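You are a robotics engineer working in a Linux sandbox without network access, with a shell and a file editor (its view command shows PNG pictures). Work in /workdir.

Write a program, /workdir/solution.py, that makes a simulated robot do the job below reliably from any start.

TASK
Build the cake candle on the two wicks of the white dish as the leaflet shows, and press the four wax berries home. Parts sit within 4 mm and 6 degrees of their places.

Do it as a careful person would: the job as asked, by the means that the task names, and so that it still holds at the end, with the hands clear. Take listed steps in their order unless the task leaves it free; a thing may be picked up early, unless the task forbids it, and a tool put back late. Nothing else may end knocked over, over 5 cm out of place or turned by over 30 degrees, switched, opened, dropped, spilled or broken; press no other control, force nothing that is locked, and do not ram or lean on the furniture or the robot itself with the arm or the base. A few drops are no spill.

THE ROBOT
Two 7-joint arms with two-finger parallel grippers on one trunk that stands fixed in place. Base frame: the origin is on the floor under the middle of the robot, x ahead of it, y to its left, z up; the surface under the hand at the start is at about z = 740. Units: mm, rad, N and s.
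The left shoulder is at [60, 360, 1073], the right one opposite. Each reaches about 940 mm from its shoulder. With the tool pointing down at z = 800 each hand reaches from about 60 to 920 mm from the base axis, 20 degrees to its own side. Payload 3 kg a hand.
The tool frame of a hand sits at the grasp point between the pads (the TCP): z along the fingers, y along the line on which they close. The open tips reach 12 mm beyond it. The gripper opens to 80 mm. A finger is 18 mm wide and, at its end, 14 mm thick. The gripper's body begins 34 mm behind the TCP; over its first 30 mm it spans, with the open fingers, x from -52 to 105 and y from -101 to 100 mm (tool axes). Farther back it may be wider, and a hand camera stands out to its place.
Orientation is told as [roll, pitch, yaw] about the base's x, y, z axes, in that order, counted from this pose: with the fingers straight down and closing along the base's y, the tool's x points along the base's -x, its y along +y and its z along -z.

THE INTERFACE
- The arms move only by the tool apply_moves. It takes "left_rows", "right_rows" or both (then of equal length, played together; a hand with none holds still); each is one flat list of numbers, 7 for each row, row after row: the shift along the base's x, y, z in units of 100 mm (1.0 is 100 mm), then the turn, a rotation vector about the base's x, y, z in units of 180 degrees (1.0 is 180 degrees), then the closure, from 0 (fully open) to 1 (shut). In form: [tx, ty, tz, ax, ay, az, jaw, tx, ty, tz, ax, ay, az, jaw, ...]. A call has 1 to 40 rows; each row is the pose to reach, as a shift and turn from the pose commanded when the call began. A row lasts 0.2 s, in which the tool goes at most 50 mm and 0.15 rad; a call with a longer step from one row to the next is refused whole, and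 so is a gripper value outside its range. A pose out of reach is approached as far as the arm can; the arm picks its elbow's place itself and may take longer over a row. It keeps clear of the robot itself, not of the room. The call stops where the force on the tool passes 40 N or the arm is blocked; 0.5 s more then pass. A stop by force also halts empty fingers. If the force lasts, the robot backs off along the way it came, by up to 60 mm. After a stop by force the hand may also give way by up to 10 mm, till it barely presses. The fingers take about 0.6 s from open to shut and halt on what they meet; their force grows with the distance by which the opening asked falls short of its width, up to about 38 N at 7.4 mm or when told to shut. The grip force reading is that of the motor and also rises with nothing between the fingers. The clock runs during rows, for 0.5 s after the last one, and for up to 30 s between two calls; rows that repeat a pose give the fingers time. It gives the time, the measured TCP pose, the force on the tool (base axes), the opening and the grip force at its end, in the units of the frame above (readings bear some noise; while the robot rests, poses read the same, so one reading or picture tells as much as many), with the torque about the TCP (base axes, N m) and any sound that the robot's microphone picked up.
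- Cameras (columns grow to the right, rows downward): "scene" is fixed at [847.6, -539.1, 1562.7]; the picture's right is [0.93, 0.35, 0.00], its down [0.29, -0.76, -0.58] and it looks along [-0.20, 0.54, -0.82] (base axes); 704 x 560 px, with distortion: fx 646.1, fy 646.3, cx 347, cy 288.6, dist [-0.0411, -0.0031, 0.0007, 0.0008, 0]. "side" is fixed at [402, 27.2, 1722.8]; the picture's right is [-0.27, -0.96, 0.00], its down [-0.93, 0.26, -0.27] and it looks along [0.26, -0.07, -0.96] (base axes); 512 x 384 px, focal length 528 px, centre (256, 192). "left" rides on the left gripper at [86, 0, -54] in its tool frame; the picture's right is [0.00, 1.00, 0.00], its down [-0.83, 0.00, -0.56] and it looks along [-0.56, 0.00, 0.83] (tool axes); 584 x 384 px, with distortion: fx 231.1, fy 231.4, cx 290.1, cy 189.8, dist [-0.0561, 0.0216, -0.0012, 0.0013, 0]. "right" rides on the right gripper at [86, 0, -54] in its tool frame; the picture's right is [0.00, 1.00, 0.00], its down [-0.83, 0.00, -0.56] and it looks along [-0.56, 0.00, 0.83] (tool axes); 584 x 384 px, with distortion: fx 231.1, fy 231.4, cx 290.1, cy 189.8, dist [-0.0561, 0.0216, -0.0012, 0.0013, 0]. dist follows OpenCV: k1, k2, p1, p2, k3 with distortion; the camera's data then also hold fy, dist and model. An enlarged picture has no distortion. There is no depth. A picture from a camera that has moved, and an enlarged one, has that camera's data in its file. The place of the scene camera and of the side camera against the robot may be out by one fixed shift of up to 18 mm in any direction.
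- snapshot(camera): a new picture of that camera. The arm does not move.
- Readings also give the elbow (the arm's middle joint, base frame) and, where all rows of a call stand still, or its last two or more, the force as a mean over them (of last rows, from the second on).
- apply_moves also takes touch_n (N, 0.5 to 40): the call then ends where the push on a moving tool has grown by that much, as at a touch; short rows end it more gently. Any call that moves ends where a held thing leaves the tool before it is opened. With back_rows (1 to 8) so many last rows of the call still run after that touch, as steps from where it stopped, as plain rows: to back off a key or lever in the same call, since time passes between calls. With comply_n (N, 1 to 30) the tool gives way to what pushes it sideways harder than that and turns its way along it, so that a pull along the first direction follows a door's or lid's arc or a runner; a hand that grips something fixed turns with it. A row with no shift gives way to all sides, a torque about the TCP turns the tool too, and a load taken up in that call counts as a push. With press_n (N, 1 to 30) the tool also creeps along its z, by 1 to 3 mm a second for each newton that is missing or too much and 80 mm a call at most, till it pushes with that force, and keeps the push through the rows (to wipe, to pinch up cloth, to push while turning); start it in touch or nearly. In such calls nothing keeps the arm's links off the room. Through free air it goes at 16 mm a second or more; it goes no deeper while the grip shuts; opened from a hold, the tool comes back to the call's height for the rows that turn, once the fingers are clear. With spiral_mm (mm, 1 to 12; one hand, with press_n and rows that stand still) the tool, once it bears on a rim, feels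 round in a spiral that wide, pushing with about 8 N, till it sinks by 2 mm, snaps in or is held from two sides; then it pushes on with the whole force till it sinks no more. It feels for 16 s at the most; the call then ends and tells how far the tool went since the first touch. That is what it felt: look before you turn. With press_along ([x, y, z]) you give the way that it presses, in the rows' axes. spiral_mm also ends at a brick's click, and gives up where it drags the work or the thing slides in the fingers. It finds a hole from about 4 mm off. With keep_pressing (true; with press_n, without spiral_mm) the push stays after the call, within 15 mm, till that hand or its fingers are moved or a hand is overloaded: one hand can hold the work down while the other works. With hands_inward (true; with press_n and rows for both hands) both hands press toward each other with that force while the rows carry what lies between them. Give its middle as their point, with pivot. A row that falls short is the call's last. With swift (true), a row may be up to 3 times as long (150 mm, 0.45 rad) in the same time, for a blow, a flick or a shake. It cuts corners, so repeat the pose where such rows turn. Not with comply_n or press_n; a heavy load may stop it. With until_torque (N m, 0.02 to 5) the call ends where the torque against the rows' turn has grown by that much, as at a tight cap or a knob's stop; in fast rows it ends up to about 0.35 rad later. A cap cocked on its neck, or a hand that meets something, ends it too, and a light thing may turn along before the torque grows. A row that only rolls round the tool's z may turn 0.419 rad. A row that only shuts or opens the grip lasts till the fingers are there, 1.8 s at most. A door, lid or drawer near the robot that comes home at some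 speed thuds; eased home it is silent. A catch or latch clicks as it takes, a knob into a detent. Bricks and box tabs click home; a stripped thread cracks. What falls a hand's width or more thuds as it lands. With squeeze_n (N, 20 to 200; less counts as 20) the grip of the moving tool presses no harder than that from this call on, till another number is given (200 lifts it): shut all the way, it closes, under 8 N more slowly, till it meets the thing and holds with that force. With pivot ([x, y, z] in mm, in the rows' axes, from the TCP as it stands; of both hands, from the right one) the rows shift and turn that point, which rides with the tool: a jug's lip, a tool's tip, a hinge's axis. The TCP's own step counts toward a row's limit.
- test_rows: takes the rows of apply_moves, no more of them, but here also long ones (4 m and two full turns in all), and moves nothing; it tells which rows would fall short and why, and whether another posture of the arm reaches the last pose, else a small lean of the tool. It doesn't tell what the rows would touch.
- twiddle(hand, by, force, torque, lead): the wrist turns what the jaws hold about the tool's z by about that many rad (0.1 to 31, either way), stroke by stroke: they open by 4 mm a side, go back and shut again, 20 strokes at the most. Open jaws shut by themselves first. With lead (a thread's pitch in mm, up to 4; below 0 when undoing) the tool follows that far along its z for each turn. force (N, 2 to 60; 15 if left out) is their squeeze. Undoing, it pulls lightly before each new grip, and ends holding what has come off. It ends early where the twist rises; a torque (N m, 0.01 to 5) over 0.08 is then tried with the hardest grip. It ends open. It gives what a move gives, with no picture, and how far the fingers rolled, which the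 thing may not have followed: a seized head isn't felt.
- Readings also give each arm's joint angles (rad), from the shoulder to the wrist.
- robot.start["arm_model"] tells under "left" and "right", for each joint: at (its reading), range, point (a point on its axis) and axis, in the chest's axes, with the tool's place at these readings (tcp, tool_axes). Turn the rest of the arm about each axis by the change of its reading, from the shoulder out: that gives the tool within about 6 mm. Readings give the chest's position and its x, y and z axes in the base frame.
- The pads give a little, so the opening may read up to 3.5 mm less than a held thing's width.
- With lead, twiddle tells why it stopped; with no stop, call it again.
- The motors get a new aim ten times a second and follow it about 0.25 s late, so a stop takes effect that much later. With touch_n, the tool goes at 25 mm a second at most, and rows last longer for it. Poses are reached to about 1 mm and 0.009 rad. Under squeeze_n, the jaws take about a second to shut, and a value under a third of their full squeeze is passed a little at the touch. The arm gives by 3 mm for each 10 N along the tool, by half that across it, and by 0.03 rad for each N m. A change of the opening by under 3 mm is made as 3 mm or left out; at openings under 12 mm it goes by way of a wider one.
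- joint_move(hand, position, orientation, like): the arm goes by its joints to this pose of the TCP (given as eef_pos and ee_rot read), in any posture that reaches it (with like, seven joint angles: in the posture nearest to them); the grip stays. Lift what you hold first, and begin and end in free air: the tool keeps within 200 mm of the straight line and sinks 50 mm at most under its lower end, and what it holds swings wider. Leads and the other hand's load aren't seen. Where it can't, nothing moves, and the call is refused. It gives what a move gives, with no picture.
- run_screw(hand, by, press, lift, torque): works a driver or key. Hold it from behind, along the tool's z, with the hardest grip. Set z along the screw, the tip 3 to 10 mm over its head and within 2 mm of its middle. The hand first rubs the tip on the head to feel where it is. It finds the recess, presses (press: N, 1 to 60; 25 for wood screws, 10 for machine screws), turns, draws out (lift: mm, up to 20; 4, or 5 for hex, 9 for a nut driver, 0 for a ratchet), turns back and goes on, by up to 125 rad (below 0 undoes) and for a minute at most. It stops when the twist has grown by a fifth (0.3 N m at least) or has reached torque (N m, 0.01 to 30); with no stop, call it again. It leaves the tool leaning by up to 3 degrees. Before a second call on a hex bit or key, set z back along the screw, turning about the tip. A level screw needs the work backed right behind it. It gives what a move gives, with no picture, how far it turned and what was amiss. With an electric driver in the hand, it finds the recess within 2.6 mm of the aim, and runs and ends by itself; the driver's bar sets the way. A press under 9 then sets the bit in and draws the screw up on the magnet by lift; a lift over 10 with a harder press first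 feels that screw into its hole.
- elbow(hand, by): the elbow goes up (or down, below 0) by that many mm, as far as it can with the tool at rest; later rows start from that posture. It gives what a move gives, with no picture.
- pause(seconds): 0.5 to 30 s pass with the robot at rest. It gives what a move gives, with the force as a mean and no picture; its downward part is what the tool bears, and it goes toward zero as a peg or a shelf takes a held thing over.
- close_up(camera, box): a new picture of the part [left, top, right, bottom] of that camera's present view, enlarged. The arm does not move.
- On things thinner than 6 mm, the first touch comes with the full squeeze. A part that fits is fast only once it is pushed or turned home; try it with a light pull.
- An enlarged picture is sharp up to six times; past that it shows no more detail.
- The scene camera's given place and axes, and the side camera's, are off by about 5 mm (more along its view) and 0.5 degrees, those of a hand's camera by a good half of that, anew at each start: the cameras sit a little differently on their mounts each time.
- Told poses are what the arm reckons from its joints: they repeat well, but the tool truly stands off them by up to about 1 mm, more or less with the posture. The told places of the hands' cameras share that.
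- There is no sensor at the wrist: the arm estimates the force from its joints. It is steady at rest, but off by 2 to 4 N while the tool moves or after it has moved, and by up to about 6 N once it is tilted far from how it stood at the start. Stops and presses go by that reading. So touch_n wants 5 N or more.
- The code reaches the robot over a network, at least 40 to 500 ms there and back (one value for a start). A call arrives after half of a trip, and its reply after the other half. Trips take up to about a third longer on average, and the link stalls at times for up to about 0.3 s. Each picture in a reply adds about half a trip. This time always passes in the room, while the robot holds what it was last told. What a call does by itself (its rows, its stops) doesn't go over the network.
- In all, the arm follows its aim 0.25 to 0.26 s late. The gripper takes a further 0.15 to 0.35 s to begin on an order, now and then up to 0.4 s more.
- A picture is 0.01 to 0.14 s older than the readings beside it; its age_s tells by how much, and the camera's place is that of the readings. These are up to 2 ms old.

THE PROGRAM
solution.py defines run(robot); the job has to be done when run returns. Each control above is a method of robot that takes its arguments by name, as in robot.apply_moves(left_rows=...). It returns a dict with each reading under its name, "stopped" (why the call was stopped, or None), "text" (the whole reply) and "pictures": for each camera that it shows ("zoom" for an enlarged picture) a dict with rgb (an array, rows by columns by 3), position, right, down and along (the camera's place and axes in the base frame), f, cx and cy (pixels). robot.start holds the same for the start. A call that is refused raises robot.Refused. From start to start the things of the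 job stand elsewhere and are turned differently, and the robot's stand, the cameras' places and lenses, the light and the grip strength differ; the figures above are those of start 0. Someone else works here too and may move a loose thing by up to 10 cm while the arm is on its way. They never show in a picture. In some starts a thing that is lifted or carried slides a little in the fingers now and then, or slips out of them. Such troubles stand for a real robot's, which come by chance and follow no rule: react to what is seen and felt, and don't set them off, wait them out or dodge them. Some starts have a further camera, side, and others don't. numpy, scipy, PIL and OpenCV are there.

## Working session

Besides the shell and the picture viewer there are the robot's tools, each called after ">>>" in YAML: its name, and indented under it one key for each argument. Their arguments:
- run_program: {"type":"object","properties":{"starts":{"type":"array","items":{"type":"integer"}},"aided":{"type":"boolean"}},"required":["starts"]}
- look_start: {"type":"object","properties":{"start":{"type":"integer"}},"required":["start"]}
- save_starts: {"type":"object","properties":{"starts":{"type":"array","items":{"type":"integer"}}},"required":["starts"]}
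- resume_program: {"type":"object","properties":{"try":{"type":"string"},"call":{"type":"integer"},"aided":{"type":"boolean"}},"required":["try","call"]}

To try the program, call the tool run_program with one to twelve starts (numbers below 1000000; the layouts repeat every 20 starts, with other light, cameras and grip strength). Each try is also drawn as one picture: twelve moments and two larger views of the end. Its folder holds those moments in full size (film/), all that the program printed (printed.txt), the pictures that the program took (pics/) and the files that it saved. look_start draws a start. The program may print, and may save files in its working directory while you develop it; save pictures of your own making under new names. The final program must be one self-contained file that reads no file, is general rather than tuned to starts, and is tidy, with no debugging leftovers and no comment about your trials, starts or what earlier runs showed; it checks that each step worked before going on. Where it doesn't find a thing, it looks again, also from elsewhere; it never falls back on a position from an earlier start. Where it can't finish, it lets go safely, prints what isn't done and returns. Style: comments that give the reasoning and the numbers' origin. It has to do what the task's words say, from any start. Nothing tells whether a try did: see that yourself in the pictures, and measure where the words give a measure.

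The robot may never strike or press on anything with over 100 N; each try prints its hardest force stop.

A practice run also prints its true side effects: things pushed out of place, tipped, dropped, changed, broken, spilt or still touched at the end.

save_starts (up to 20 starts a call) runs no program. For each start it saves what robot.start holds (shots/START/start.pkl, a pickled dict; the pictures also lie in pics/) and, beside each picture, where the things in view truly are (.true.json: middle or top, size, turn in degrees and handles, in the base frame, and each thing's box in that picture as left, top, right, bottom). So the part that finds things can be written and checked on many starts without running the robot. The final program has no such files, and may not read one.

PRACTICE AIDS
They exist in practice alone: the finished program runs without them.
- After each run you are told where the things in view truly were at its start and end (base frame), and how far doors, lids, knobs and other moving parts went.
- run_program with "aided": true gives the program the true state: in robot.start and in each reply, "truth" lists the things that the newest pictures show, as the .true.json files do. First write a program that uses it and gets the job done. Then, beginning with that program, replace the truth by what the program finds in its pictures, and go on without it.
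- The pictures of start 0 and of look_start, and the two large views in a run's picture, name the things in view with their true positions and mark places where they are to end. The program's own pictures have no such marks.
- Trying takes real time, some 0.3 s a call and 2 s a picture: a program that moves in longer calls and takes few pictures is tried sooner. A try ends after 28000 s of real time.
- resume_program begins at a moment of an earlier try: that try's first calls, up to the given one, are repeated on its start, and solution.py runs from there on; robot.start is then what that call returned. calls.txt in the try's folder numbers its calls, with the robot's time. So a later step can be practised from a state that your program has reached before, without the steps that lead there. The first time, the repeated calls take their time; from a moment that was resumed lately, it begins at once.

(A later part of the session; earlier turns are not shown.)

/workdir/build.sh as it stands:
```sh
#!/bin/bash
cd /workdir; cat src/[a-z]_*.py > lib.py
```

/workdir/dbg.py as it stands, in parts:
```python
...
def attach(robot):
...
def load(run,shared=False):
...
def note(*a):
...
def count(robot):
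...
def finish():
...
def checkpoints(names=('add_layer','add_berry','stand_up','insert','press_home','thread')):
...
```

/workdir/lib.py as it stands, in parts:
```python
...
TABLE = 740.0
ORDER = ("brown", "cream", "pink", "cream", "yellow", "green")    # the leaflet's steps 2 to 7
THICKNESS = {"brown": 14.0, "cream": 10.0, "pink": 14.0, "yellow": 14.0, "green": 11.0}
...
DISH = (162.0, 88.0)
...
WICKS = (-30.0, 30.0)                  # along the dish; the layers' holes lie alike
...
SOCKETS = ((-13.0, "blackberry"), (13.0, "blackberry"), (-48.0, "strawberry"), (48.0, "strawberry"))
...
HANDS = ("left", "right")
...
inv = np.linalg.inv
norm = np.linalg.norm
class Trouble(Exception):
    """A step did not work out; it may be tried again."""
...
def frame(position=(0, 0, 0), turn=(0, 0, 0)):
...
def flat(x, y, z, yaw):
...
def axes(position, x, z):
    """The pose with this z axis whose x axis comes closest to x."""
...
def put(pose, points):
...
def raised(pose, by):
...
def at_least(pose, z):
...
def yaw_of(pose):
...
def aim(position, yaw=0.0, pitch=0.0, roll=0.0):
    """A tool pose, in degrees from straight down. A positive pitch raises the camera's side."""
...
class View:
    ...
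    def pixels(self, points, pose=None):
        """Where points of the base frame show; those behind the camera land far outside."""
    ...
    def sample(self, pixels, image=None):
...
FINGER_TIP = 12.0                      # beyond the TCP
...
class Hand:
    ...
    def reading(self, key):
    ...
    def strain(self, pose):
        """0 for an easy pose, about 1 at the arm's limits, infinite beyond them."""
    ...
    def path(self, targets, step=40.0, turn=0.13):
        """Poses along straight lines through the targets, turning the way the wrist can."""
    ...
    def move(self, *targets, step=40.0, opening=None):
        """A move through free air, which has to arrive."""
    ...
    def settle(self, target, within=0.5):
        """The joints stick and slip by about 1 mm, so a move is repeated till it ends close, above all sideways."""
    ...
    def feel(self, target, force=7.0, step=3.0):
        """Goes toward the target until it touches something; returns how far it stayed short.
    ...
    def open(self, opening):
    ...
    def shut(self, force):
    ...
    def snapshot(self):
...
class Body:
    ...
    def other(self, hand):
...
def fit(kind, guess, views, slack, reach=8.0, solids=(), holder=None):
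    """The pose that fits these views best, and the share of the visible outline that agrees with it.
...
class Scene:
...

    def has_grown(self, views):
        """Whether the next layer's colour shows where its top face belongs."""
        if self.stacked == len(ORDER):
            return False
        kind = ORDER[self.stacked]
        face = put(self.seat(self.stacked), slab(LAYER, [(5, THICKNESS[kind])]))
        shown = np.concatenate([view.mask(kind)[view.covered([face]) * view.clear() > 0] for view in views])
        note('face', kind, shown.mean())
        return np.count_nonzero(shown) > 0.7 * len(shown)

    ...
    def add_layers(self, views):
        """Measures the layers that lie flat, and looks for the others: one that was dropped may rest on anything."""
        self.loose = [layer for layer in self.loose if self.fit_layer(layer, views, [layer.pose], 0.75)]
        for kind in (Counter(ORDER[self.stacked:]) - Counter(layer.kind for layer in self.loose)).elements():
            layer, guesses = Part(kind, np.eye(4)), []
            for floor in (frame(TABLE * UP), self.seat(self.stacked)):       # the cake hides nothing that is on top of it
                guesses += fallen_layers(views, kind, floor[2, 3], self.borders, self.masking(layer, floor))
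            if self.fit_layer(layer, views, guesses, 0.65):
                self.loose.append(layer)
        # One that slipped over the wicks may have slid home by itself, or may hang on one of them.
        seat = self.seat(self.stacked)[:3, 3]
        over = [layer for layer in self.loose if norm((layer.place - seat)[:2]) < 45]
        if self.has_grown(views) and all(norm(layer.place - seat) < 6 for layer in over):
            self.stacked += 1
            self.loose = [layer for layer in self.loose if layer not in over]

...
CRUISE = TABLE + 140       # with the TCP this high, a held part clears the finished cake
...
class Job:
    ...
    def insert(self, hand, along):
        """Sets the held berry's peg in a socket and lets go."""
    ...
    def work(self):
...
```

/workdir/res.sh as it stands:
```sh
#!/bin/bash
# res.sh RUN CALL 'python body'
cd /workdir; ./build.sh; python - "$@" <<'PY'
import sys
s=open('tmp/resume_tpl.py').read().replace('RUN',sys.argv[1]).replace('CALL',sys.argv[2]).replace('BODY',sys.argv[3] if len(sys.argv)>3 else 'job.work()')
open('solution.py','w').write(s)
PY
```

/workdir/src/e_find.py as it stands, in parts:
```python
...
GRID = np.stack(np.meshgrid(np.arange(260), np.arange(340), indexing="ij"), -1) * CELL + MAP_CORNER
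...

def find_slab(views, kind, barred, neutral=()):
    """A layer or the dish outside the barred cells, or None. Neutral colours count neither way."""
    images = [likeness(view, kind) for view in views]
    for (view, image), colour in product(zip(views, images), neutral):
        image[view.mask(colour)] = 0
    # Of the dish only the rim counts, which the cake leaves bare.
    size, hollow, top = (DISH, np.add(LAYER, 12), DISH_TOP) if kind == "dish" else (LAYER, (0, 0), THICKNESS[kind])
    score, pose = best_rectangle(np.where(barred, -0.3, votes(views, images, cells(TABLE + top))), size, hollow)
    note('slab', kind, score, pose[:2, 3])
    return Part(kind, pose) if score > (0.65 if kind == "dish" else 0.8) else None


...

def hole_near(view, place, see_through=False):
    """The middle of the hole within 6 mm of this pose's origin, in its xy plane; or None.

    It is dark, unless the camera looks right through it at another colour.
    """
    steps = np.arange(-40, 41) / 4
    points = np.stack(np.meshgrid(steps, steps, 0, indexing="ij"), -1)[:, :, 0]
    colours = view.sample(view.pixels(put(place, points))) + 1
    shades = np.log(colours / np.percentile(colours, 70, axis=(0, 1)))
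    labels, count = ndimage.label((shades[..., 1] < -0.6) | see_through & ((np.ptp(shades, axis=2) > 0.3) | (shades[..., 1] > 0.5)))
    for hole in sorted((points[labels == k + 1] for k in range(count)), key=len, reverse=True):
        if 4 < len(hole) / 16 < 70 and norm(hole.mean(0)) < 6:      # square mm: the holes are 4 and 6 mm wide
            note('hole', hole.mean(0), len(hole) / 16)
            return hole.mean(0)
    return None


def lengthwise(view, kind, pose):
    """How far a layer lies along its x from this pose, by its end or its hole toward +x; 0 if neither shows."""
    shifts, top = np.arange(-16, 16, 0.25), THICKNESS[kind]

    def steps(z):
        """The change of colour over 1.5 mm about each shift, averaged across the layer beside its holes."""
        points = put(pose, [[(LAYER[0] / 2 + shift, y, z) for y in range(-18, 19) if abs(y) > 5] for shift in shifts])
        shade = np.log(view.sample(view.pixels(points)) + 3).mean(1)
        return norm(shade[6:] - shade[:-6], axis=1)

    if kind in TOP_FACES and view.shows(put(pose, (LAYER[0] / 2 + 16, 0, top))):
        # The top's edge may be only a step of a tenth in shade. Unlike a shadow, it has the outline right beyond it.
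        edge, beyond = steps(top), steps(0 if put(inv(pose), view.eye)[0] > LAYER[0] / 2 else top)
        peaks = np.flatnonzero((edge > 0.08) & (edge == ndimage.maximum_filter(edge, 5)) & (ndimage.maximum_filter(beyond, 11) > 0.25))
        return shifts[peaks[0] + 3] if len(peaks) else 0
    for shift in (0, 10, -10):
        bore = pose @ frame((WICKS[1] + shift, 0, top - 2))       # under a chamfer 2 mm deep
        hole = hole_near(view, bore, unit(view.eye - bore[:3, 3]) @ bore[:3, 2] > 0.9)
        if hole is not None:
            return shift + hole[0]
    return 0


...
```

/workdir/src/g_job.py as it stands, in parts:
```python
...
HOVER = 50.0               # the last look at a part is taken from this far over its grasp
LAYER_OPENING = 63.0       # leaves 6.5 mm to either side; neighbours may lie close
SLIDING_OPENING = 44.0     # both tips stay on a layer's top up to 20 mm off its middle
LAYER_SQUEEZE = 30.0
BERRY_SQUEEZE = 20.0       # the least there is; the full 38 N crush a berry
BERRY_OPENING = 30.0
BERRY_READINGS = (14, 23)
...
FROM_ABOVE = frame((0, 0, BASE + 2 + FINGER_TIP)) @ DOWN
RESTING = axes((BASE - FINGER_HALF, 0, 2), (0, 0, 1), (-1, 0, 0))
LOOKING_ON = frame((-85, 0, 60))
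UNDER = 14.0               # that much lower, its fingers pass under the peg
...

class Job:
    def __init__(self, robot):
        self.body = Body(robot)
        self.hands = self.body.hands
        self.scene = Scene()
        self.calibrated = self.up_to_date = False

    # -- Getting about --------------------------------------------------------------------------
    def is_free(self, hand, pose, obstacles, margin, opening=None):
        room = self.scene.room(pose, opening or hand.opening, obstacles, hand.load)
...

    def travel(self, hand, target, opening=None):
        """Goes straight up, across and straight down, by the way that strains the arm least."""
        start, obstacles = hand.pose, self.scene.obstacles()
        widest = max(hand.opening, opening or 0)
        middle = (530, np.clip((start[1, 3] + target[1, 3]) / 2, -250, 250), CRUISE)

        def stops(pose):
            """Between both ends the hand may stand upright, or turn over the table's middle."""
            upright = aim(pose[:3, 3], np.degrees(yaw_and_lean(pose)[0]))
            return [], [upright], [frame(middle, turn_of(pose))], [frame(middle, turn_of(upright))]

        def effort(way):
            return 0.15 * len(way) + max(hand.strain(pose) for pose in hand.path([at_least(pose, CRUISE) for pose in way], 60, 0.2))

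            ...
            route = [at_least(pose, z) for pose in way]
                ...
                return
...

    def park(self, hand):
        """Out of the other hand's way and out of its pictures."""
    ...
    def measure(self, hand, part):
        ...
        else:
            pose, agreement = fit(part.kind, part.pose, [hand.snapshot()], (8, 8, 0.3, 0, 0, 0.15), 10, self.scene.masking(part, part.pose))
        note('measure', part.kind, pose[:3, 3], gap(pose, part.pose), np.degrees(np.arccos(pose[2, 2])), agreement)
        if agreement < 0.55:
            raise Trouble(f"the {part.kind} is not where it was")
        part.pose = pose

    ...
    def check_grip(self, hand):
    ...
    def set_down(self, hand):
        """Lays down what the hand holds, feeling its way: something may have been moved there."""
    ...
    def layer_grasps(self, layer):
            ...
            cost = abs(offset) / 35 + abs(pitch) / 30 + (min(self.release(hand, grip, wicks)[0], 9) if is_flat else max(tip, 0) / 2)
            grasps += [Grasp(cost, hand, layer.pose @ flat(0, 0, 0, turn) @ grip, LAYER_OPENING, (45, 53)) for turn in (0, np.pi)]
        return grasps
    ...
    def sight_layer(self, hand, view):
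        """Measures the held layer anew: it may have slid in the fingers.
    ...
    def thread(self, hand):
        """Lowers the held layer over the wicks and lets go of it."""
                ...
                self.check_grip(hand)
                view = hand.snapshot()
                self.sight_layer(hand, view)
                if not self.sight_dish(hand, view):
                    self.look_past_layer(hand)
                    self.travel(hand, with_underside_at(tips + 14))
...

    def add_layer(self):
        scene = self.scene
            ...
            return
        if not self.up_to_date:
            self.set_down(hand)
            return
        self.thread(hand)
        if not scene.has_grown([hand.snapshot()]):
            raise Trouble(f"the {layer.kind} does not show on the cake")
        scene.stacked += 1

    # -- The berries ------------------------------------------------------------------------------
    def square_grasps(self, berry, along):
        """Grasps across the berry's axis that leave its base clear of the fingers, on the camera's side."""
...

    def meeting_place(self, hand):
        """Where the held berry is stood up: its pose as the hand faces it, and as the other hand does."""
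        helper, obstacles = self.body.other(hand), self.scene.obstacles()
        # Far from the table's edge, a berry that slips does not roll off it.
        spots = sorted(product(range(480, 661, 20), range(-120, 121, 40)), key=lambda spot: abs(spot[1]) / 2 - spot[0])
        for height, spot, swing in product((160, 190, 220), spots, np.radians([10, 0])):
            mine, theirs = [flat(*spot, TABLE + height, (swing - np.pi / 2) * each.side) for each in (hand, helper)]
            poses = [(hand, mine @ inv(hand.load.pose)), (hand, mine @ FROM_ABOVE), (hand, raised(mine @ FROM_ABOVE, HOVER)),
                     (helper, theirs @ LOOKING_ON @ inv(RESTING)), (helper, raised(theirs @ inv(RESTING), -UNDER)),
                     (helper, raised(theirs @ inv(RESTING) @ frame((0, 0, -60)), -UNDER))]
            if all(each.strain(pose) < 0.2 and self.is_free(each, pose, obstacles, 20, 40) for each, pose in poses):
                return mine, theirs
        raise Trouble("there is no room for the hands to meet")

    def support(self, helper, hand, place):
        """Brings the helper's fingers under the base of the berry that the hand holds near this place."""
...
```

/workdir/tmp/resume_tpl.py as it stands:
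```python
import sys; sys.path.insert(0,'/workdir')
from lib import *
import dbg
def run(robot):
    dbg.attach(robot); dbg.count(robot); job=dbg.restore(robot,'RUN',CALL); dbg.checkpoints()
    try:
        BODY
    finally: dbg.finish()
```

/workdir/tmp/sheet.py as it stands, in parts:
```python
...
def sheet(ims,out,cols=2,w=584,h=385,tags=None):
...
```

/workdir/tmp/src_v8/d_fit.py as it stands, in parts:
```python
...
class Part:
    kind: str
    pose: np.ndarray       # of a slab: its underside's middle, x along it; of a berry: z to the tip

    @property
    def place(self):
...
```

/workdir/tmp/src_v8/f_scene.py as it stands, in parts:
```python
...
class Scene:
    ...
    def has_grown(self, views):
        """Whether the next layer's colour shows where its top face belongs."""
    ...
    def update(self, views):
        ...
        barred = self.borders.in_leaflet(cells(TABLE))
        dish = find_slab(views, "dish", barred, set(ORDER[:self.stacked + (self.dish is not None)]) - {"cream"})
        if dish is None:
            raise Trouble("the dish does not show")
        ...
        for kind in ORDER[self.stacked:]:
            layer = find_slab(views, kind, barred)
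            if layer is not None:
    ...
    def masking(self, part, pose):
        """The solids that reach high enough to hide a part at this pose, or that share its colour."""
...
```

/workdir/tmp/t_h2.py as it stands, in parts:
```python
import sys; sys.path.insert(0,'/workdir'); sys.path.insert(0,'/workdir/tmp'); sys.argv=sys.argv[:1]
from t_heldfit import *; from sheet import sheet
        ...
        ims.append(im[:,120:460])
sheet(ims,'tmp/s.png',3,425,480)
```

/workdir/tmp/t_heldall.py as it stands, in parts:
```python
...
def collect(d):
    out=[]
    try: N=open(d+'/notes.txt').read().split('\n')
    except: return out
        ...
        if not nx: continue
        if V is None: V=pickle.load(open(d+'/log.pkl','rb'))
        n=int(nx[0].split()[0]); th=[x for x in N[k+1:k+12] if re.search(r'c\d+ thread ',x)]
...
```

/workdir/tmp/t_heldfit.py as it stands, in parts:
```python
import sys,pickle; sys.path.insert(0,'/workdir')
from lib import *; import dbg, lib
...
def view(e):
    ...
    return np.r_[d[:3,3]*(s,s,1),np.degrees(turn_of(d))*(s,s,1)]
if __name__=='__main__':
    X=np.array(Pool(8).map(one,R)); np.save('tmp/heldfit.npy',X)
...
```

```bash
cd /workdir; grep -h -A3 -E 'measure green' runs/053_start11[568]/notes.txt | grep -E 'measure|held|grasp' | cut -c1-100; cat > tmp/t_flip.py <<'EOF'
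import sys,pickle,re,glob; sys.path.insert(0,'/workdir'); sys.path.insert(0,'/workdir/tmp'); sys.argv=sys.argv[:1]
from t_heldfit import *; from sheet import sheet
def collect(d):
    out=[]
    try: N=open(d+'/notes.txt').read().split('\n')
    except: return out
    L=None
    for l in N:
        m=re.match(r'(\d+) c\d+ measure green \[(.*?)\] \[.*\] ([\d.]+) ([\d.]+)',l)
        if m and float(m[4])>.55 and float(m[3])<1:
            L=L or pickle.load(open(d+'/log.pkl','rb')); e=L[int(m[1])]; v=view(e); p=np.array(m[2].split(),float)
            F=[fit('green',flat(*p,yaw_of(v.tool)+a),[v],(8,8,.3,0,0,.15),10) for a in (0,np.pi/2)]; pose,ag=max(F,key=lambda f:f[1])
            if ag>.6: out.append((d[5:],int(m[1]),e,pose))
    return out
if __name__=='__main__':
    G=sum(Pool(2).map(collect,sorted(d for d in glob.glob('runs/0*') if int(d[5:8])>=36)),[]); pickle.dump(G,open('tmp/greenset.pkl','wb')); ims=[]
    for run,n,e,pose in G[-24:]:
        v=view(e); P=np.stack(np.meshgrid(np.arange(-58,58,.25),np.arange(-10,10,.25),11,indexing='ij'),-1)[:,:,0]
        im=v.sample(v.pixels(put(pose,P))); ims.append(np.clip(im*170/np.percentile(im,80),0,255).astype(np.uint8))
    print(len(G),[(g[0],g[1]) for g in G[-10:]]); sheet(ims,'tmp/s.png',12,82,464)
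EOF
python tmp/t_flip.py
```

```text
142 c668 measure green [593.3 -233.3 740.3] [0.32 0.00] 0.00 1.00
142 c668 grasp right 0.01 False [593.3 -233.3 754.8] [0.00 0.00 0.00] [25.6 2.82]
153 c716 measure green [640.6 15.7 749.9] [0.87 0.00] 11.7 0.81
164 c754 measure green [648.0 32.6 740.4] [0.76 0.00] 0.00 1.00
164 c754 grasp left 0.81 False [651.6 60.3 754.9] [0.00 0.00 0.00] [14.7 2.88]
165 c763 held [-0.51 -0.10 0.25] [0.01 0.28 -0.62] 1.00
128 c652 measure green [637.5 -154.1 740.1] [0.63 0.00] 0.00 0.79
128 c652 grasp right 0.00 False [637.5 -154.1 754.6] [0.00 0.00 0.00] [21.1 2.59]
139 c700 measure green [445.2 -40.4 740.0] [0.72 0.00] 0.00 1.00
140 c712 measure green [440.3 -67.9 740.2] [2.11 0.00] 0.00 1.00
140 c712 grasp left 0.42 False [454.1 -70.2 754.7] [0.00 0.00 0.00] [3.23 2.65]
141 c723 held [-0.32 0.09 -0.25] [0.03 -0.01 0.17] 1.00
91 c421 measure green [694.6 -161.3 740.3] [1.48 0.00] 0.00 1.00
91 c421 grasp right 0.01 False [694.6 -161.3 754.8] [0.00 0.00 0.00] [30.0 2.80]
102 c468 measure green [471.3 73.6 740.1] [1.32 0.00] 0.00 0.97
102 c468 grasp right 2.00 False [465.4 115.2 757.2] [0.00 24.0 0.00] [7.25 2.61]
103 c477 held [-0.06 -0.18 -0.26] [0.01 0.27 -0.21] 0.87
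54 [('051_start98', 41), ('052_start114', 21), ('053_start115', 142), ('053_start115', 164), ('053_start116', 128), ('053_start116', 139), ('053_start116', 140), ('053_start117', 60), ('053_start118', 91), ('053_start118', 102)]
```

View /workdir/tmp/s.png

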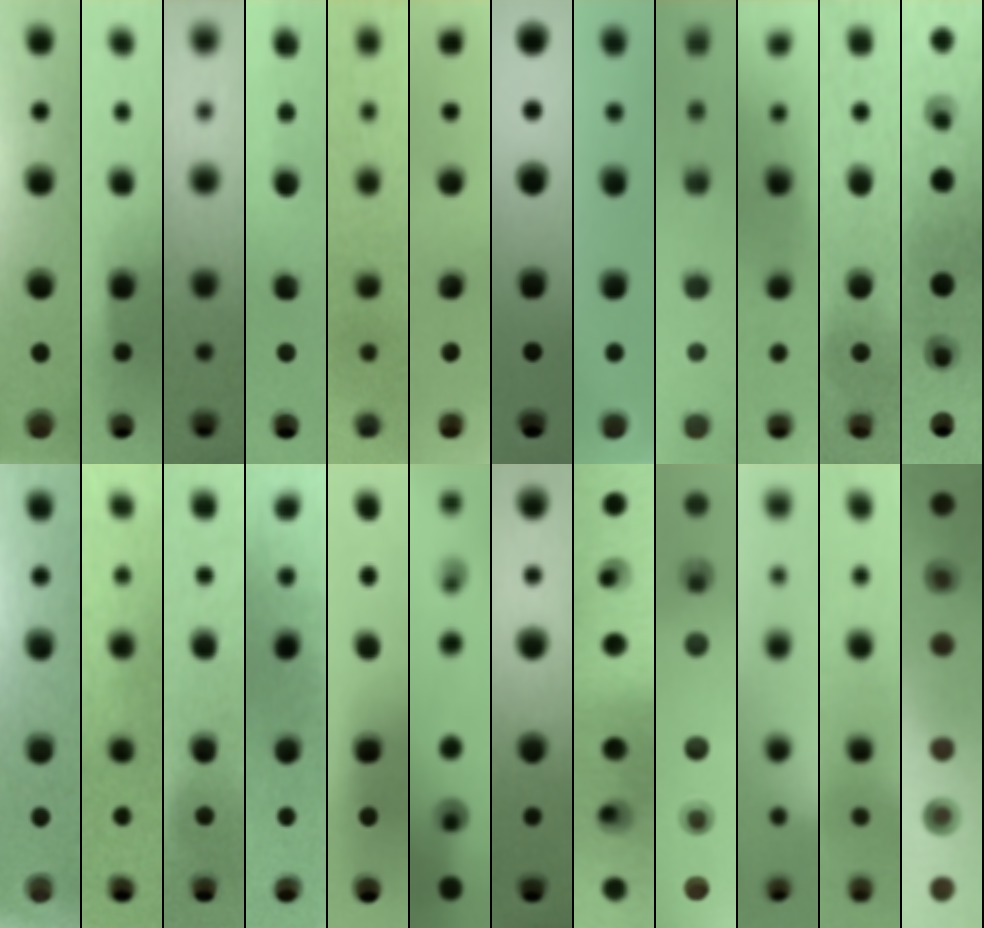

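```bash
cd /workdir; python - <<'EOF'
import sys,re; sys.path.insert(0,'tmp'); from sub import sub
sub('e_find.py','''def hole_near(view, place, see_through=False):''','''PATCH = np.stack(np.meshgrid(*[np.arange(-40, 41) / 4] * 2, 0, indexing="ij"), -1)[:, :, 0]     # 16 points to a square mm


def hole_near(view, place, see_through=False):''')
sub('e_find.py','''    steps = np.arange(-40, 41) / 4
    points = np.stack(np.meshgrid(steps, steps, 0, indexing="ij"), -1)[:, :, 0]
    colours = view.sample(view.pixels(put(place, points))) + 1
''','''    colours = view.sample(view.pixels(put(place, PATCH))) + 1
''')
sub('e_find.py','sorted((points[labels == k + 1]','sorted((PATCH[labels == k + 1]')
sub('e_find.py','''def lengthwise(''','''def is_upside_down(view, pose):
    """Whether the icing shows its underside. Only there are its wick holes countersunk, wider than the sockets."""
    radius = norm(PATCH, axis=2)

    def mouth(along):
        green = view.sample(view.pixels(put(pose, PATCH + (along, 0, THICKNESS[ORDER[-1]]))))[..., 1]
        return np.count_nonzero((radius < 6) & (green < 0.88 * np.median(green[(radius > 6) & (radius < 8)])))

    note('mouths', [mouth(along) / 16 for along in (*WICKS, -13, 13)])
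    return sum(mouth(along) for along in WICKS) > sum(mouth(along) for along, _ in SOCKETS[:2])


def lengthwise(''')
EOF
./build.sh; cat > tmp/t_flip2.py <<'EOF'
import sys,pickle; sys.path.insert(0,'/workdir'); sys.path.insert(0,'/workdir/tmp'); sys.argv=sys.argv[:1]
from t_heldfit import *
o=[]
for run,n,e,pose in pickle.load(open('tmp/greenset.pkl','rb')):
    f=is_upside_down(view(e),pose); a=np.array(dbg.NOTES[-1].split('[')[1][:-1].split(),float); o.append((round(a[:2].sum()/a[2:].sum(),2),run,n,a))
o.sort(key=lambda x:x[0]); print(o[0]); [print(x) for x in o[-12:]]
EOF
python tmp/t_flip2.py
```

```text
(np.float64(0.43), '047_start95', 40, array([30. , 30.1, 60.3, 77.9]))
(np.float64(0.5), '050_start87', 149, array([31.8, 26.2, 59.8, 57. ]))
(np.float64(0.51), '037_start53', 49, array([30.7, 28.1, 58.8, 56.1]))
(np.float64(0.51), '042_start88', 30, array([28.9, 26.2, 53.3, 54.6]))
(np.float64(0.51), '047_start100', 38, array([30.8, 27.1, 56.2, 58.4]))
(np.float64(0.51), '050_start81', 142, array([31.8, 27.7, 60.4, 56.4]))
(np.float64(0.52), '042_start84', 49, array([31.5, 27. , 61.1, 51.7]))
(np.float64(0.52), '047_start109', 39, array([32.2, 27.1, 58.9, 55. ]))
(np.float64(1.56), '053_start116', 139, array([65.1, 76.5, 44.3, 46.5]))
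(np.float64(1.59), '050_start98', 197, array([70.1, 70.9, 44.8, 44. ]))
(np.float64(1.59), '053_start116', 140, array([74.2, 58.9, 42.2, 41.7]))
(np.float64(1.65), '053_start115', 164, array([67.3, 84.4, 47.7, 44.5]))
(np.float64(1.81), '053_start118', 102, array([79. , 75.2, 42.5, 42.9]))
```

```bash
cd /workdir; python - <<'EOF'
import sys,re; sys.path.insert(0,'tmp'); from sub import sub
sub('d_fit.py','''    pose: np.ndarray       # of a slab: its underside's middle, x along it; of a berry: z to the tip
''','''    pose: np.ndarray       # of a slab: its underside's middle, x along it; of a berry: z to the tip
    inverted: bool = False     # only the icing has a wrong way up
''')
sub('g_job.py','''            pose, agreement = fit(part.kind, part.pose, [hand.snapshot()], (8, 8, 0.3, 0, 0, 0.15), 10, self.scene.masking(part, part.pose))
''','''            view = hand.snapshot()
            pose, agreement = fit(part.kind, part.pose, [view], (8, 8, 0.3, 0, 0, 0.15), 10, self.scene.masking(part, part.pose))
            part.inverted = part.kind == ORDER[-1] and is_upside_down(view, pose)
''')
sub('g_job.py','''    def add_layer(self):''','''    def turn_over(self, hand):
        """Holds a layer on edge for the other hand, which takes it from the other face and lays it down."""
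        helper, layer, obstacles = self.body.other(hand), hand.load, self.scene.obstacles()
        self.sight_layer(hand, hand.snapshot())
        over = frame((0, 0, THICKNESS[layer.kind]), (np.pi, 0, 0))
        along = inv(layer.pose)[0, 3]
        along -= np.copysign(30, along)        # 12 mm between the two hands' fingers
        back = frame((0, 0, -140))             # there the helper turns clear of the hand
        for place, roll, yaw in product(meeting_places(), np.radians([0, 180, 90, -90]), (0, 180)):
            upright = place(hand) @ axes((0, 0, 0), (0, np.sin(roll), np.cos(roll)), (-1, 0, 0))
            mine, theirs = upright @ inv(layer.pose), upright @ over @ aim((along, 0, 2.5 + FINGER_TIP), yaw)
            if self.can_meet([(hand, mine), (helper, theirs), (helper, theirs @ back)], obstacles, LAYER_OPENING):
                break
        else:
            raise Trouble("there is no room for the hands to meet")
        note('meet', upright[:3, 3], np.degrees(roll), yaw)
        self.travel(hand, mine)
        self.travel(helper, theirs @ back, LAYER_OPENING)
        self.check_grip(hand)
        theirs = hand.pose @ inv(mine) @ theirs
        helper.move(theirs @ frame((0, 0, -25)), step=20)
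        if helper.feel(theirs) > 3:
            raise Trouble(f"the fingers met something on their way round the {layer.kind}")
        helper.settle(theirs)
        helper.shut(LAYER_SQUEEZE)
        note('passed', helper.opening, helper.reading('wrist_force'))
        if not LAYER_READINGS[0] < helper.opening < LAYER_READINGS[1]:
            helper.open(LAYER_OPENING)
            raise Trouble(f"the {helper.name} hand does not get hold of the {layer.kind}")
        helper.load = Part(layer.kind, inv(helper.pose) @ hand.pose @ layer.pose @ over)
        hand.open(LAYER_OPENING)
        hand.move(hand.pose @ back, step=20)
        self.park(hand)
        self.set_down(helper)

    def add_layer(self):''')
sub('g_job.py','''        if not self.up_to_date:
            self.set_down(hand)
            return
        self.thread(hand)
        if not scene.has_grown([hand.snapshot()]):
            raise Trouble(f"the {layer.kind} does not show on the cake")
        scene.stacked += 1
''','''        if not self.up_to_date:
            self.set_down(hand)
        elif layer.inverted:
            self.turn_over(hand)
        else:
            self.thread(hand)
            if not scene.has_grown([hand.snapshot()]):
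                raise Trouble(f"the {layer.kind} does not show on the cake")
            scene.stacked += 1
''')
sub('g_job.py','LAYER_OPENING, (45, 53))','LAYER_OPENING, LAYER_READINGS)')
sub('g_job.py','''LAYER_SQUEEZE = 30.0
''','''LAYER_SQUEEZE = 30.0
LAYER_READINGS = (45, 53)
''')
s=open('src/g_job.py').read(); a=s.index('    def meeting_place('); b=s.index('    def support(')
s=s[:a]+'''    def meeting_place(self, hand):
        """Where the held berry is stood up: its pose as the hand faces it, and as the other hand does."""
        helper, obstacles = self.body.other(hand), self.scene.obstacles()
        for place in meeting_places():
            mine, theirs = place[hand.name], place[helper.name]
            poses = [(hand, mine @ inv(hand.load.pose)), (hand, mine @ FROM_ABOVE), (hand, raised(mine @ FROM_ABOVE, HOVER)),
                     (helper, theirs @ LOOKING_ON @ inv(RESTING)), (helper, raised(theirs @ inv(RESTING), -UNDER)),
                     (helper, raised(theirs @ inv(RESTING) @ frame((0, 0, -60)), -UNDER))]
            if self.are_easy(poses, obstacles, 40):
                return mine, theirs
        raise Trouble("there is no room for the hands to meet")

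'''+s[b:]
s=s.replace("place(hand) @ axes","place[hand.name] @ axes").replace("self.can_meet(","self.are_easy(")
s=s.replace('''    def travel(self, hand, target''','''    def are_easy(self, poses, obstacles, opening):
        """Whether each of these hands is at ease in its pose, with room to spare."""
        return all(hand.strain(pose) < 0.2 and self.is_free(hand, pose, obstacles, 20, opening) for hand, pose in poses)

    def travel(self, hand, target''')
s=s.replace('''class Job:
''','''def meeting_places():
    """Places in the air for both hands: for each, a level pose whose x points the way that it comes.

    The best lie far from the table's edge, where a thing that slips does not roll off it.
    """
    spots = sorted(product(range(480, 661, 20), range(-120, 121, 40)), key=lambda spot: abs(spot[1]) / 2 - spot[0])
    for height, spot, swing in product((160, 190, 220), spots, np.radians([10, 0])):
        yield {name: flat(*spot, TABLE + height, (swing - np.pi / 2) * side) for name, side in zip(HANDS, (1, -1))}


class Job:
''')
open('src/g_job.py','w').write(s)
sub('g_job.py','''        if agreement < 0.55:
            raise Trouble("the cake is not''','''        if agreement < 0.4:        # glare may hide half of its outline
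            raise Trouble("the cake is not''')
sub('f_scene.py','''        dish = find_slab(views, "dish", barred, set(ORDER[:self.stacked + (self.dish is not None)]) - {"cream"})
''','''        if self.dish is None:
            dish = find_slab(views, "dish", barred, 0.65)
        else:          # layers may now cover much of it, but it is within 10 cm of where it was
            far = norm(GRID - self.dish.place[:2], axis=2) > DISH[0] / 2 + 130
            dish = find_slab(views, "dish", barred | far, 0.35, set(ORDER[:self.stacked + 1]) - {"cream"})
''')
sub('f_scene.py','find_slab(views, kind, barred)','find_slab(views, kind, barred, 0.8)')
sub('e_find.py','''def find_slab(views, kind, barred, neutral=()):
    """A layer or the dish outside the barred cells, or None. Neutral colours count neither way."""''','''def find_slab(views, kind, barred, least, neutral=()):
    """A layer or the dish outside the barred cells, if it has the least score. Neutral colours count neither way."""''')
sub('e_find.py','score > (0.65 if kind == "dish" else 0.8) else','score > least else')
EOF
./build.sh; ls runs/053_start116/state_* runs/053_start117/state_* | tr '\n' ' '; grep -n 'find_slab' tmp/*.py | grep -v final | cut -c1-80; ./res.sh 053_start116 704 'job.achieve(lambda: job.scene.stacked>5, job.add_layer); job.add_berry(*SOCKETS[0])'
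```

```text
runs/053_start116/state_1008.pkl runs/053_start116/state_1057.pkl runs/053_start116/state_1107.pkl runs/053_start116/state_1157.pkl runs/053_start116/state_120.pkl runs/053_start116/state_1206.pkl runs/053_start116/state_1256.pkl runs/053_start116/state_142.pkl runs/053_start116/state_1421.pkl runs/053_start116/state_1470.pkl runs/053_start116/state_1519.pkl runs/053_start116/state_1570.pkl runs/053_start116/state_1619.pkl runs/053_start116/state_1668.pkl runs/053_start116/state_1718.pkl runs/053_start116/state_1768.pkl runs/053_start116/state_1877.pkl runs/053_start116/state_191.pkl runs/053_start116/state_2043.pkl runs/053_start116/state_2092.pkl runs/053_start116/state_2142.pkl runs/053_start116/state_2192.pkl runs/053_start116/state_2241.pkl runs/053_start116/state_228.pkl runs/053_start116/state_2291.pkl runs/053_start116/state_2340.pkl runs/053_start116/state_2469.pkl runs/053_start116/state_2518.pkl runs/053_start116/state_2567.pkl runs/053_start116/state_257.pkl runs/053_start116/state_26.pkl runs/053_start116/state_2618.pkl runs/053_start116/state_2667.pkl runs/053_start116/state_2716.pkl runs/053_start116/state_2766.pkl runs/053_start116/state_281.pkl runs/053_start116/state_355.pkl runs/053_start116/state_390.pkl runs/053_start116/state_521.pkl runs/053_start116/state_566.pkl runs/053_start116/state_646.pkl runs/053_start116/state_696.pkl runs/053_start116/state_704.pkl runs/053_start116/state_73.pkl runs/053_start116/state_731.pkl runs/053_start116/state_794.pkl runs/053_start116/state_959.pkl runs/053_start117/state_101.pkl runs/053_start117/state_126.pkl runs/053_start117/state_174.pkl runs/053_start117/state_224.pkl runs/053_start117/state_26.pkl runs/053_start117/state_275.pkl runs/053_start117/state_299.pkl runs/053_start117/state_70.pkl 
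```

>>> resume_program:
  try: "053_start116"
  call: 704

```text
start 116: the program ran to its end; ended at 1345 s after 168 calls; force stops 0; side effects: none; picture: runs/054_start116/film.png
truly, at the start (base frame, mm): wicked cake dish middle [459.0, 60.0, 787.0], turned 175.0 degrees; brown wax sponge middle [611.0, 215.0, 747.0], turned -168.0 degrees; wax cream layer middle [501.0, -65.0, 745.0], turned -16.0 degrees; pink wax sponge middle [434.0, -171.0, 747.0], turned 177.0 degrees; wax cream layer middle [431.0, 157.0, 745.0], turned -4.0 degrees; yellow wax sponge middle [440.0, 261.0, 747.0], turned 4.0 degrees; green wax icing middle [638.0, -155.0, 746.0], turned 172.0 degrees; wax strawberry middle [584.0, 91.0, 750.0], turned 47.0 degrees; wax blackberry middle [766.0, -39.0, 749.0], turned -86.0 degrees; wax blackberry middle [534.0, -99.0, 759.0], turned 102.0 degrees; wax strawberry middle [627.0, -72.0, 750.0], turned 84.0 degrees; unwicked tin middle [570.0, -358.0, 753.0], turned -90.0 degrees; red tape gun middle [554.0, 375.0, 769.0], turned 0.0 degrees; unwicked tin middle [662.0, -358.0, 753.0], turned -90.0 degrees; berry block middle [690.0, 35.0, 748.0], turned -90.0 degrees; unwicked tin middle [570.0, -450.0, 753.0], turned -90.0 degrees
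truly, at the end (base frame, mm): wicked cake dish middle [457.0, 60.0, 787.0], turned 175.0 degrees; brown wax sponge middle [457.0, 61.0, 756.0], turned 175.0 degrees; wax cream layer middle [457.0, 60.0, 792.0], turned -5.0 degrees; pink wax sponge middle [457.0, 60.0, 780.0], turned 175.0 degrees; wax cream layer middle [457.0, 61.0, 768.0], turned 175.0 degrees; yellow wax sponge middle [457.0, 59.0, 804.0], turned 175.0 degrees; green wax icing middle [457.0, 59.0, 816.0], turned 176.0 degrees; wax strawberry middle [584.0, 91.0, 750.0], turned 47.0 degrees; wax blackberry middle [766.0, -39.0, 749.0], turned -86.0 degrees; wax blackberry middle [470.0, 58.0, 827.0], turned -19.0 degrees; wax strawberry middle [627.0, -72.0, 750.0], turned 84.0 degrees; berry block middle [690.0, 35.0, 748.0], turned -90.0 degrees; unwicked tin middle [570.0, -450.0, 753.0], turned -90.0 degrees; unwicked tin middle [570.0, -358.0, 753.0], turned -90.0 degrees; unwicked tin middle [662.0, -450.0, 753.0], turned -90.0 degrees; red tape gun middle [554.0, 375.0, 769.0], turned 0.0 degrees
truly, parts that move: brown carton right wall turns from 90 (shut) to 0 (open) degrees: 2 at the start, 2 to 2 on the way, 2 at the end; brown carton right bottom flap turns from 90 (shut) to 0 (open) degrees: -0 at the start, -0 to -0 on the way, -0 at the end; brown carton right top flap turns from 90 (shut) to 0 (open) degrees: -0 at the start, -0 to -0 on the way, -0 at the end; brown carton back wall turns from 90 (shut) to 0 (open) degrees: 178 at the start, 178 to 178 on the way, 178 at the end; brown carton back bottom flap turns from 90 (shut) to 0 (open) degrees: 0 at the start, 0 to 0 on the way, 0 at the end; brown carton back top flap turns from 90 (shut) to 0 (open) degrees: 0 at the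 start, 0 to 0 on the way, 0 at the end
```

```bash
cd /workdir; head -24 runs/054_start116/notes.txt | cut -c1-120; tail -4 runs/054_start116/notes.txt | cut -c1-120; ./res.sh 053_start117 351 'job.up_to_date=False; job.achieve(lambda: job.scene.stacked>5, job.add_layer); job.add_berry(*SOCKETS[0])'; sed -i "s/dbg.restore(robot,'053_start117',351)/dbg.restore(robot,'053_start117',299); job.body.state=robot.start; job.scene.loose=[p for p in job.scene.loose if p.is_berry]/" solution.py; sed -n '345,353p' runs/053_start117/calls.txt | cut -c1-100
```

```text
-1 c704 >> add_layer
0 c712 mouths [74.8 61.0 42.9 40.6]
0 c712 measure green [440.4 -68.3 740.1] [1.73 0.00] 0.00 1.00
0 c712 grasp left 0.42 False [454.2 -70.6 754.6] [0.00 0.00 0.00] [3.56 2.63]
0 c716 shut 49.6 24.9
1 c718 held [0.17 0.20 -0.17] [0.04 0.03 -0.18] 1.00
1 c718 meet [660.0 0.00 900.0] 0.00 0
1 c732 passed 49.6 [-1.50 0.00 0.90]
1 c740 untwist left [0.16 -0.37 -0.29 2.50 -0.13 1.00 -0.04] None
1 c749 >> add_layer
2 c754 mouths [28.8 29.9 61.2 59.2]
2 c754 measure green [555.1 -121.2 740.1] [0.94 0.00] 0.05 1.00
2 c754 grasp right 0.03 False [555.1 -121.2 754.6] [-0.01 -0.05 0.00] [30.0 2.59]
2 c759 shut 49.6 24.8
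2 c760 >> thread right
3 c764 held [0.14 -0.33 0.22] [0.04 -0.05 -0.02] 1.00
3 c764 dish [457.0 59.9 739.9] [1.24 0.01] 1.00
3 c770 thread 0 0.89 [0.40 -0.40 1.20] [0 0] 0
4 c774 face green 0.70
4 c774 >> add_berry -13.0 blackberry
6 c787 measure blackberry [628.4 165.9 750.6] [1.64 0.04] 87.2 0.87
6 c787 grasp left 0.00 True [630.6 165.8 755.2] [-0.00 -2.84 0.00] [30.0 2.74]
6 c791 shut 17.3 18.6
6 c792 >> stand_up left
17 c868 press 12 [469.9 58.2 854.5] [0.00 1.80 12.2]
17 c869 press 14 [470.3 58.2 854.4] [-1.60 1.60 14.2]
17 c870 SOUND [heard: snap]
17 c870 press 16 [469.9 58.1 853.3] [-2.20 1.70 13.9]
345 635.9 s apply_moves
346 636.2 s snapshot
347 640.0 s apply_moves
348 640.3 s snapshot
349 644.7 s apply_moves
350 645.0 s snapshot
351 648.2 s apply_moves
352 650.4 s apply_moves
353 651.5 s apply_moves
```

>>> resume_program:
  try: "053_start117"
  call: 351

```text
start 117: the program ran to its end; ended at 1056 s after 227 calls; force stops 0; side effects: none; picture: runs/055_start117/film.png
truly, at the start (base frame, mm): wicked cake dish middle [599.0, 92.0, 787.0], turned -96.0 degrees; brown wax sponge middle [720.0, 278.0, 747.0], turned 62.0 degrees; wax cream layer middle [459.0, -43.0, 745.0], turned 1.0 degrees; pink wax sponge middle [433.0, -156.0, 747.0], turned 66.0 degrees; wax cream layer middle [436.0, 158.0, 745.0], turned 92.0 degrees; yellow wax sponge middle [483.0, 294.0, 747.0], turned 146.0 degrees; green wax icing middle [737.0, -110.0, 746.0], turned 154.0 degrees; wax strawberry middle [606.0, -55.0, 750.0], turned -162.0 degrees; wax blackberry middle [587.0, 261.0, 749.0], turned -147.0 degrees; wax blackberry middle [772.0, 15.0, 749.0], turned 75.0 degrees; wax strawberry middle [499.0, 82.0, 750.0], turned -140.0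 degrees; red tape gun middle [553.0, 426.0, 769.0], turned 0.0 degrees; unwicked tin middle [570.0, -308.0, 753.0], turned -90.0 degrees; unwicked tin middle [662.0, -308.0, 753.0], turned -90.0 degrees; berry block middle [690.0, 85.0, 748.0], turned -90.0 degrees; wick bar middle [767.0, -288.0, 745.0], turned 0.0 degrees
truly, at the end (base frame, mm): wicked cake dish middle [598.0, 92.0, 787.0], turned -95.0 degrees; brown wax sponge middle [598.0, 92.0, 756.0], turned -95.0 degrees; wax cream layer middle [599.0, 93.0, 792.0], turned -96.0 degrees; pink wax sponge middle [599.0, 92.0, 780.0], turned 85.0 degrees; wax cream layer middle [599.0, 93.0, 768.0], turned 85.0 degrees; yellow wax sponge middle [599.0, 93.0, 804.0], turned -95.0 degrees; green wax icing middle [598.0, 93.0, 816.0], turned 85.0 degrees; wax strawberry middle [606.0, -55.0, 750.0], turned -162.0 degrees; wax blackberry middle [597.0, 80.0, 827.0], turned 85.0 degrees; wax blackberry middle [772.0, 15.0, 749.0], turned 75.0 degrees; wax strawberry middle [464.0, 73.0, 750.0], turned -92.0 degrees; berry block middle [690.0, 85.0, 748.0], turned -90.0 degrees; unwicked tin middle [570.0, -400.0, 753.0], turned -90.0 degrees; cake candle leaflet middle [911.0, 173.0, 873.0], turned -89.0 degrees; unwicked tin middle [570.0, -308.0, 753.0], turned -90.0 degrees; unwicked tin middle [662.0, -400.0, 753.0], turned -90.0 degrees
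truly, parts that move: brown carton right wall turns from 90 (shut) to 0 (open) degrees: 2 at the start, 2 to 2 on the way, 2 at the end; brown carton right bottom flap turns from 90 (shut) to 0 (open) degrees: -0 at the start, -0 to -0 on the way, -0 at the end; brown carton back wall turns from 90 (shut) to 0 (open) degrees: 178 at the start, 178 to 178 on the way, 178 at the end; brown carton back top flap turns from 90 (shut) to 0 (open) degrees: 0 at the start, 0 to 0 on the way, 0 at the end
```

```bash
cd /workdir; grep -v -E 'untwist|leaflet' runs/055_start117/notes.txt | head -22 | cut -c1-120; cat runs/04[2-9]*/notes.txt runs/05*/notes.txt | grep -A1 -E ' thread [0-9]' | grep face | awk '{print $5,$4}' | sort -n | head -5 | tr '\n' ' '; cat runs/04[2-9]*/notes.txt runs/05*/notes.txt | awk '/ thread [0-9]/{t=1;next} / face /{if(!t && $5>0.1) print $5,$4} {t=0}' | sort -n | tr '\n' ' '
```

```text
9 c323 slab dish 0.61 [600.0 93.0]
9 c323 slab green 0.83 [543.0 114.0]
9 c323 layer green 1 [544.3 114.1 746.0] [0.13 0.99 0.01] [-0.24 0.02 0.97] 0.94 False
9 c323 face green 0.00
9 c323 >> add_layer
10 c327 mouths [31.2 27.9 57.6 63.9]
10 c327 measure green [544.4 113.2 746.3] [0.89 0.00] 14.0 1.00
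10 c329 slid [535.5 159.8 746.3] [1.75 0.01]
20 c360 slab dish 1.00 [600.0 93.0]
20 c360 slab green 1.29 [534.0 159.0]
20 c360 layer green 1 [535.3 158.7 744.1] [0.13 0.99 0.02] [-0.18 0.01 0.98] 0.95 False
20 c360 face green 0.00
20 c360 >> add_layer
21 c365 mouths [28.3 41.9 57.1 56.2]
21 c365 measure green [536.2 158.4 744.7] [1.17 0.00] 10.6 1.00
21 c365 grasp right 3.75 False [536.4 186.3 763.6] [-10.6 11.0 0.00] [9.20 1.85]
21 c373 shut 49.4 32.7
31 c410 slab dish 1.04 [597.0 93.0]
31 c410 slab green 1.45 [480.0 -75.0]
31 c410 layer green 1 [478.0 -74.7 739.6] [-0.00 1.00 -0.00] [0.01 0.00 1.00] 1.00 True
31 c410 face green 0.00
31 c410 >> add_layer
0.70 green 0.73 green 0.91 brown 0.91 brown 0.92 brown 0.11 brown 0.11 brown 0.15 brown 0.17 brown 0.59 brown 0.60 brown 0.60 brown 0.88 green 0.89 green 0.99 cream 0.99 cream 
```

```bash
cd /workdir; python - <<'EOF'
import sys,re; sys.path.insert(0,'tmp'); from sub import sub
sub('f_scene.py','''    def has_grown(self, views):
        """Whether the next layer's colour shows where its top face belongs."""''','''    def has_grown(self, views, share):
        """Whether the next layer's colour shows over this share of where its top face belongs."""''')
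sub('f_scene.py','> 0.7 * len(shown)','> share * len(shown)')
sub('f_scene.py','self.has_grown(views) and','self.has_grown(views, 0.7) and')
sub('g_job.py','''if not scene.has_grown([hand.snapshot()]):''','''if not scene.has_grown([hand.snapshot()], 0.4):        # glare may hide a third of it''')
EOF
cat > tmp/dropb.py <<'EOF'
import sys; sys.path.insert(0,'/workdir')
from lib import *
import dbg, lib
def run(robot):
    dbg.attach(robot); dbg.count(robot); dbg.checkpoints(('add_layer','add_berry')); job=Job(robot); lib.ATTEMPTS=5
    rng=np.random.default_rng(int(robot.start['pictures']['left']['rgb'].sum())); done=set(); sc=job.scene
    ol=Job.look_at_socket
    def look(job,hand,along,grip):
        r=ol(job,hand,along,grip)
        if hand.load is not None and along not in done:
            done.add(along); place=r[0]; k=rng.integers(3)
            if k>0: hand.move(at_least(place@frame((*rng.normal(0,3,2),0))@grip,CRUISE))
            if k>1: hand.move(place@frame((*rng.normal(0,2,2),14))@grip,step=10)
            dbg.note('DROP',hand.load.kind,k,(hand.pose@hand.load.pose)[:3,3]); hand.open(30); raise Trouble('test drop')
        return r
    Job.look_at_socket=look
    try: job.work()
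    finally: dbg.finish()
EOF
./build.sh; cp tmp/dropb.py solution.py
```

```text
(no output)
```

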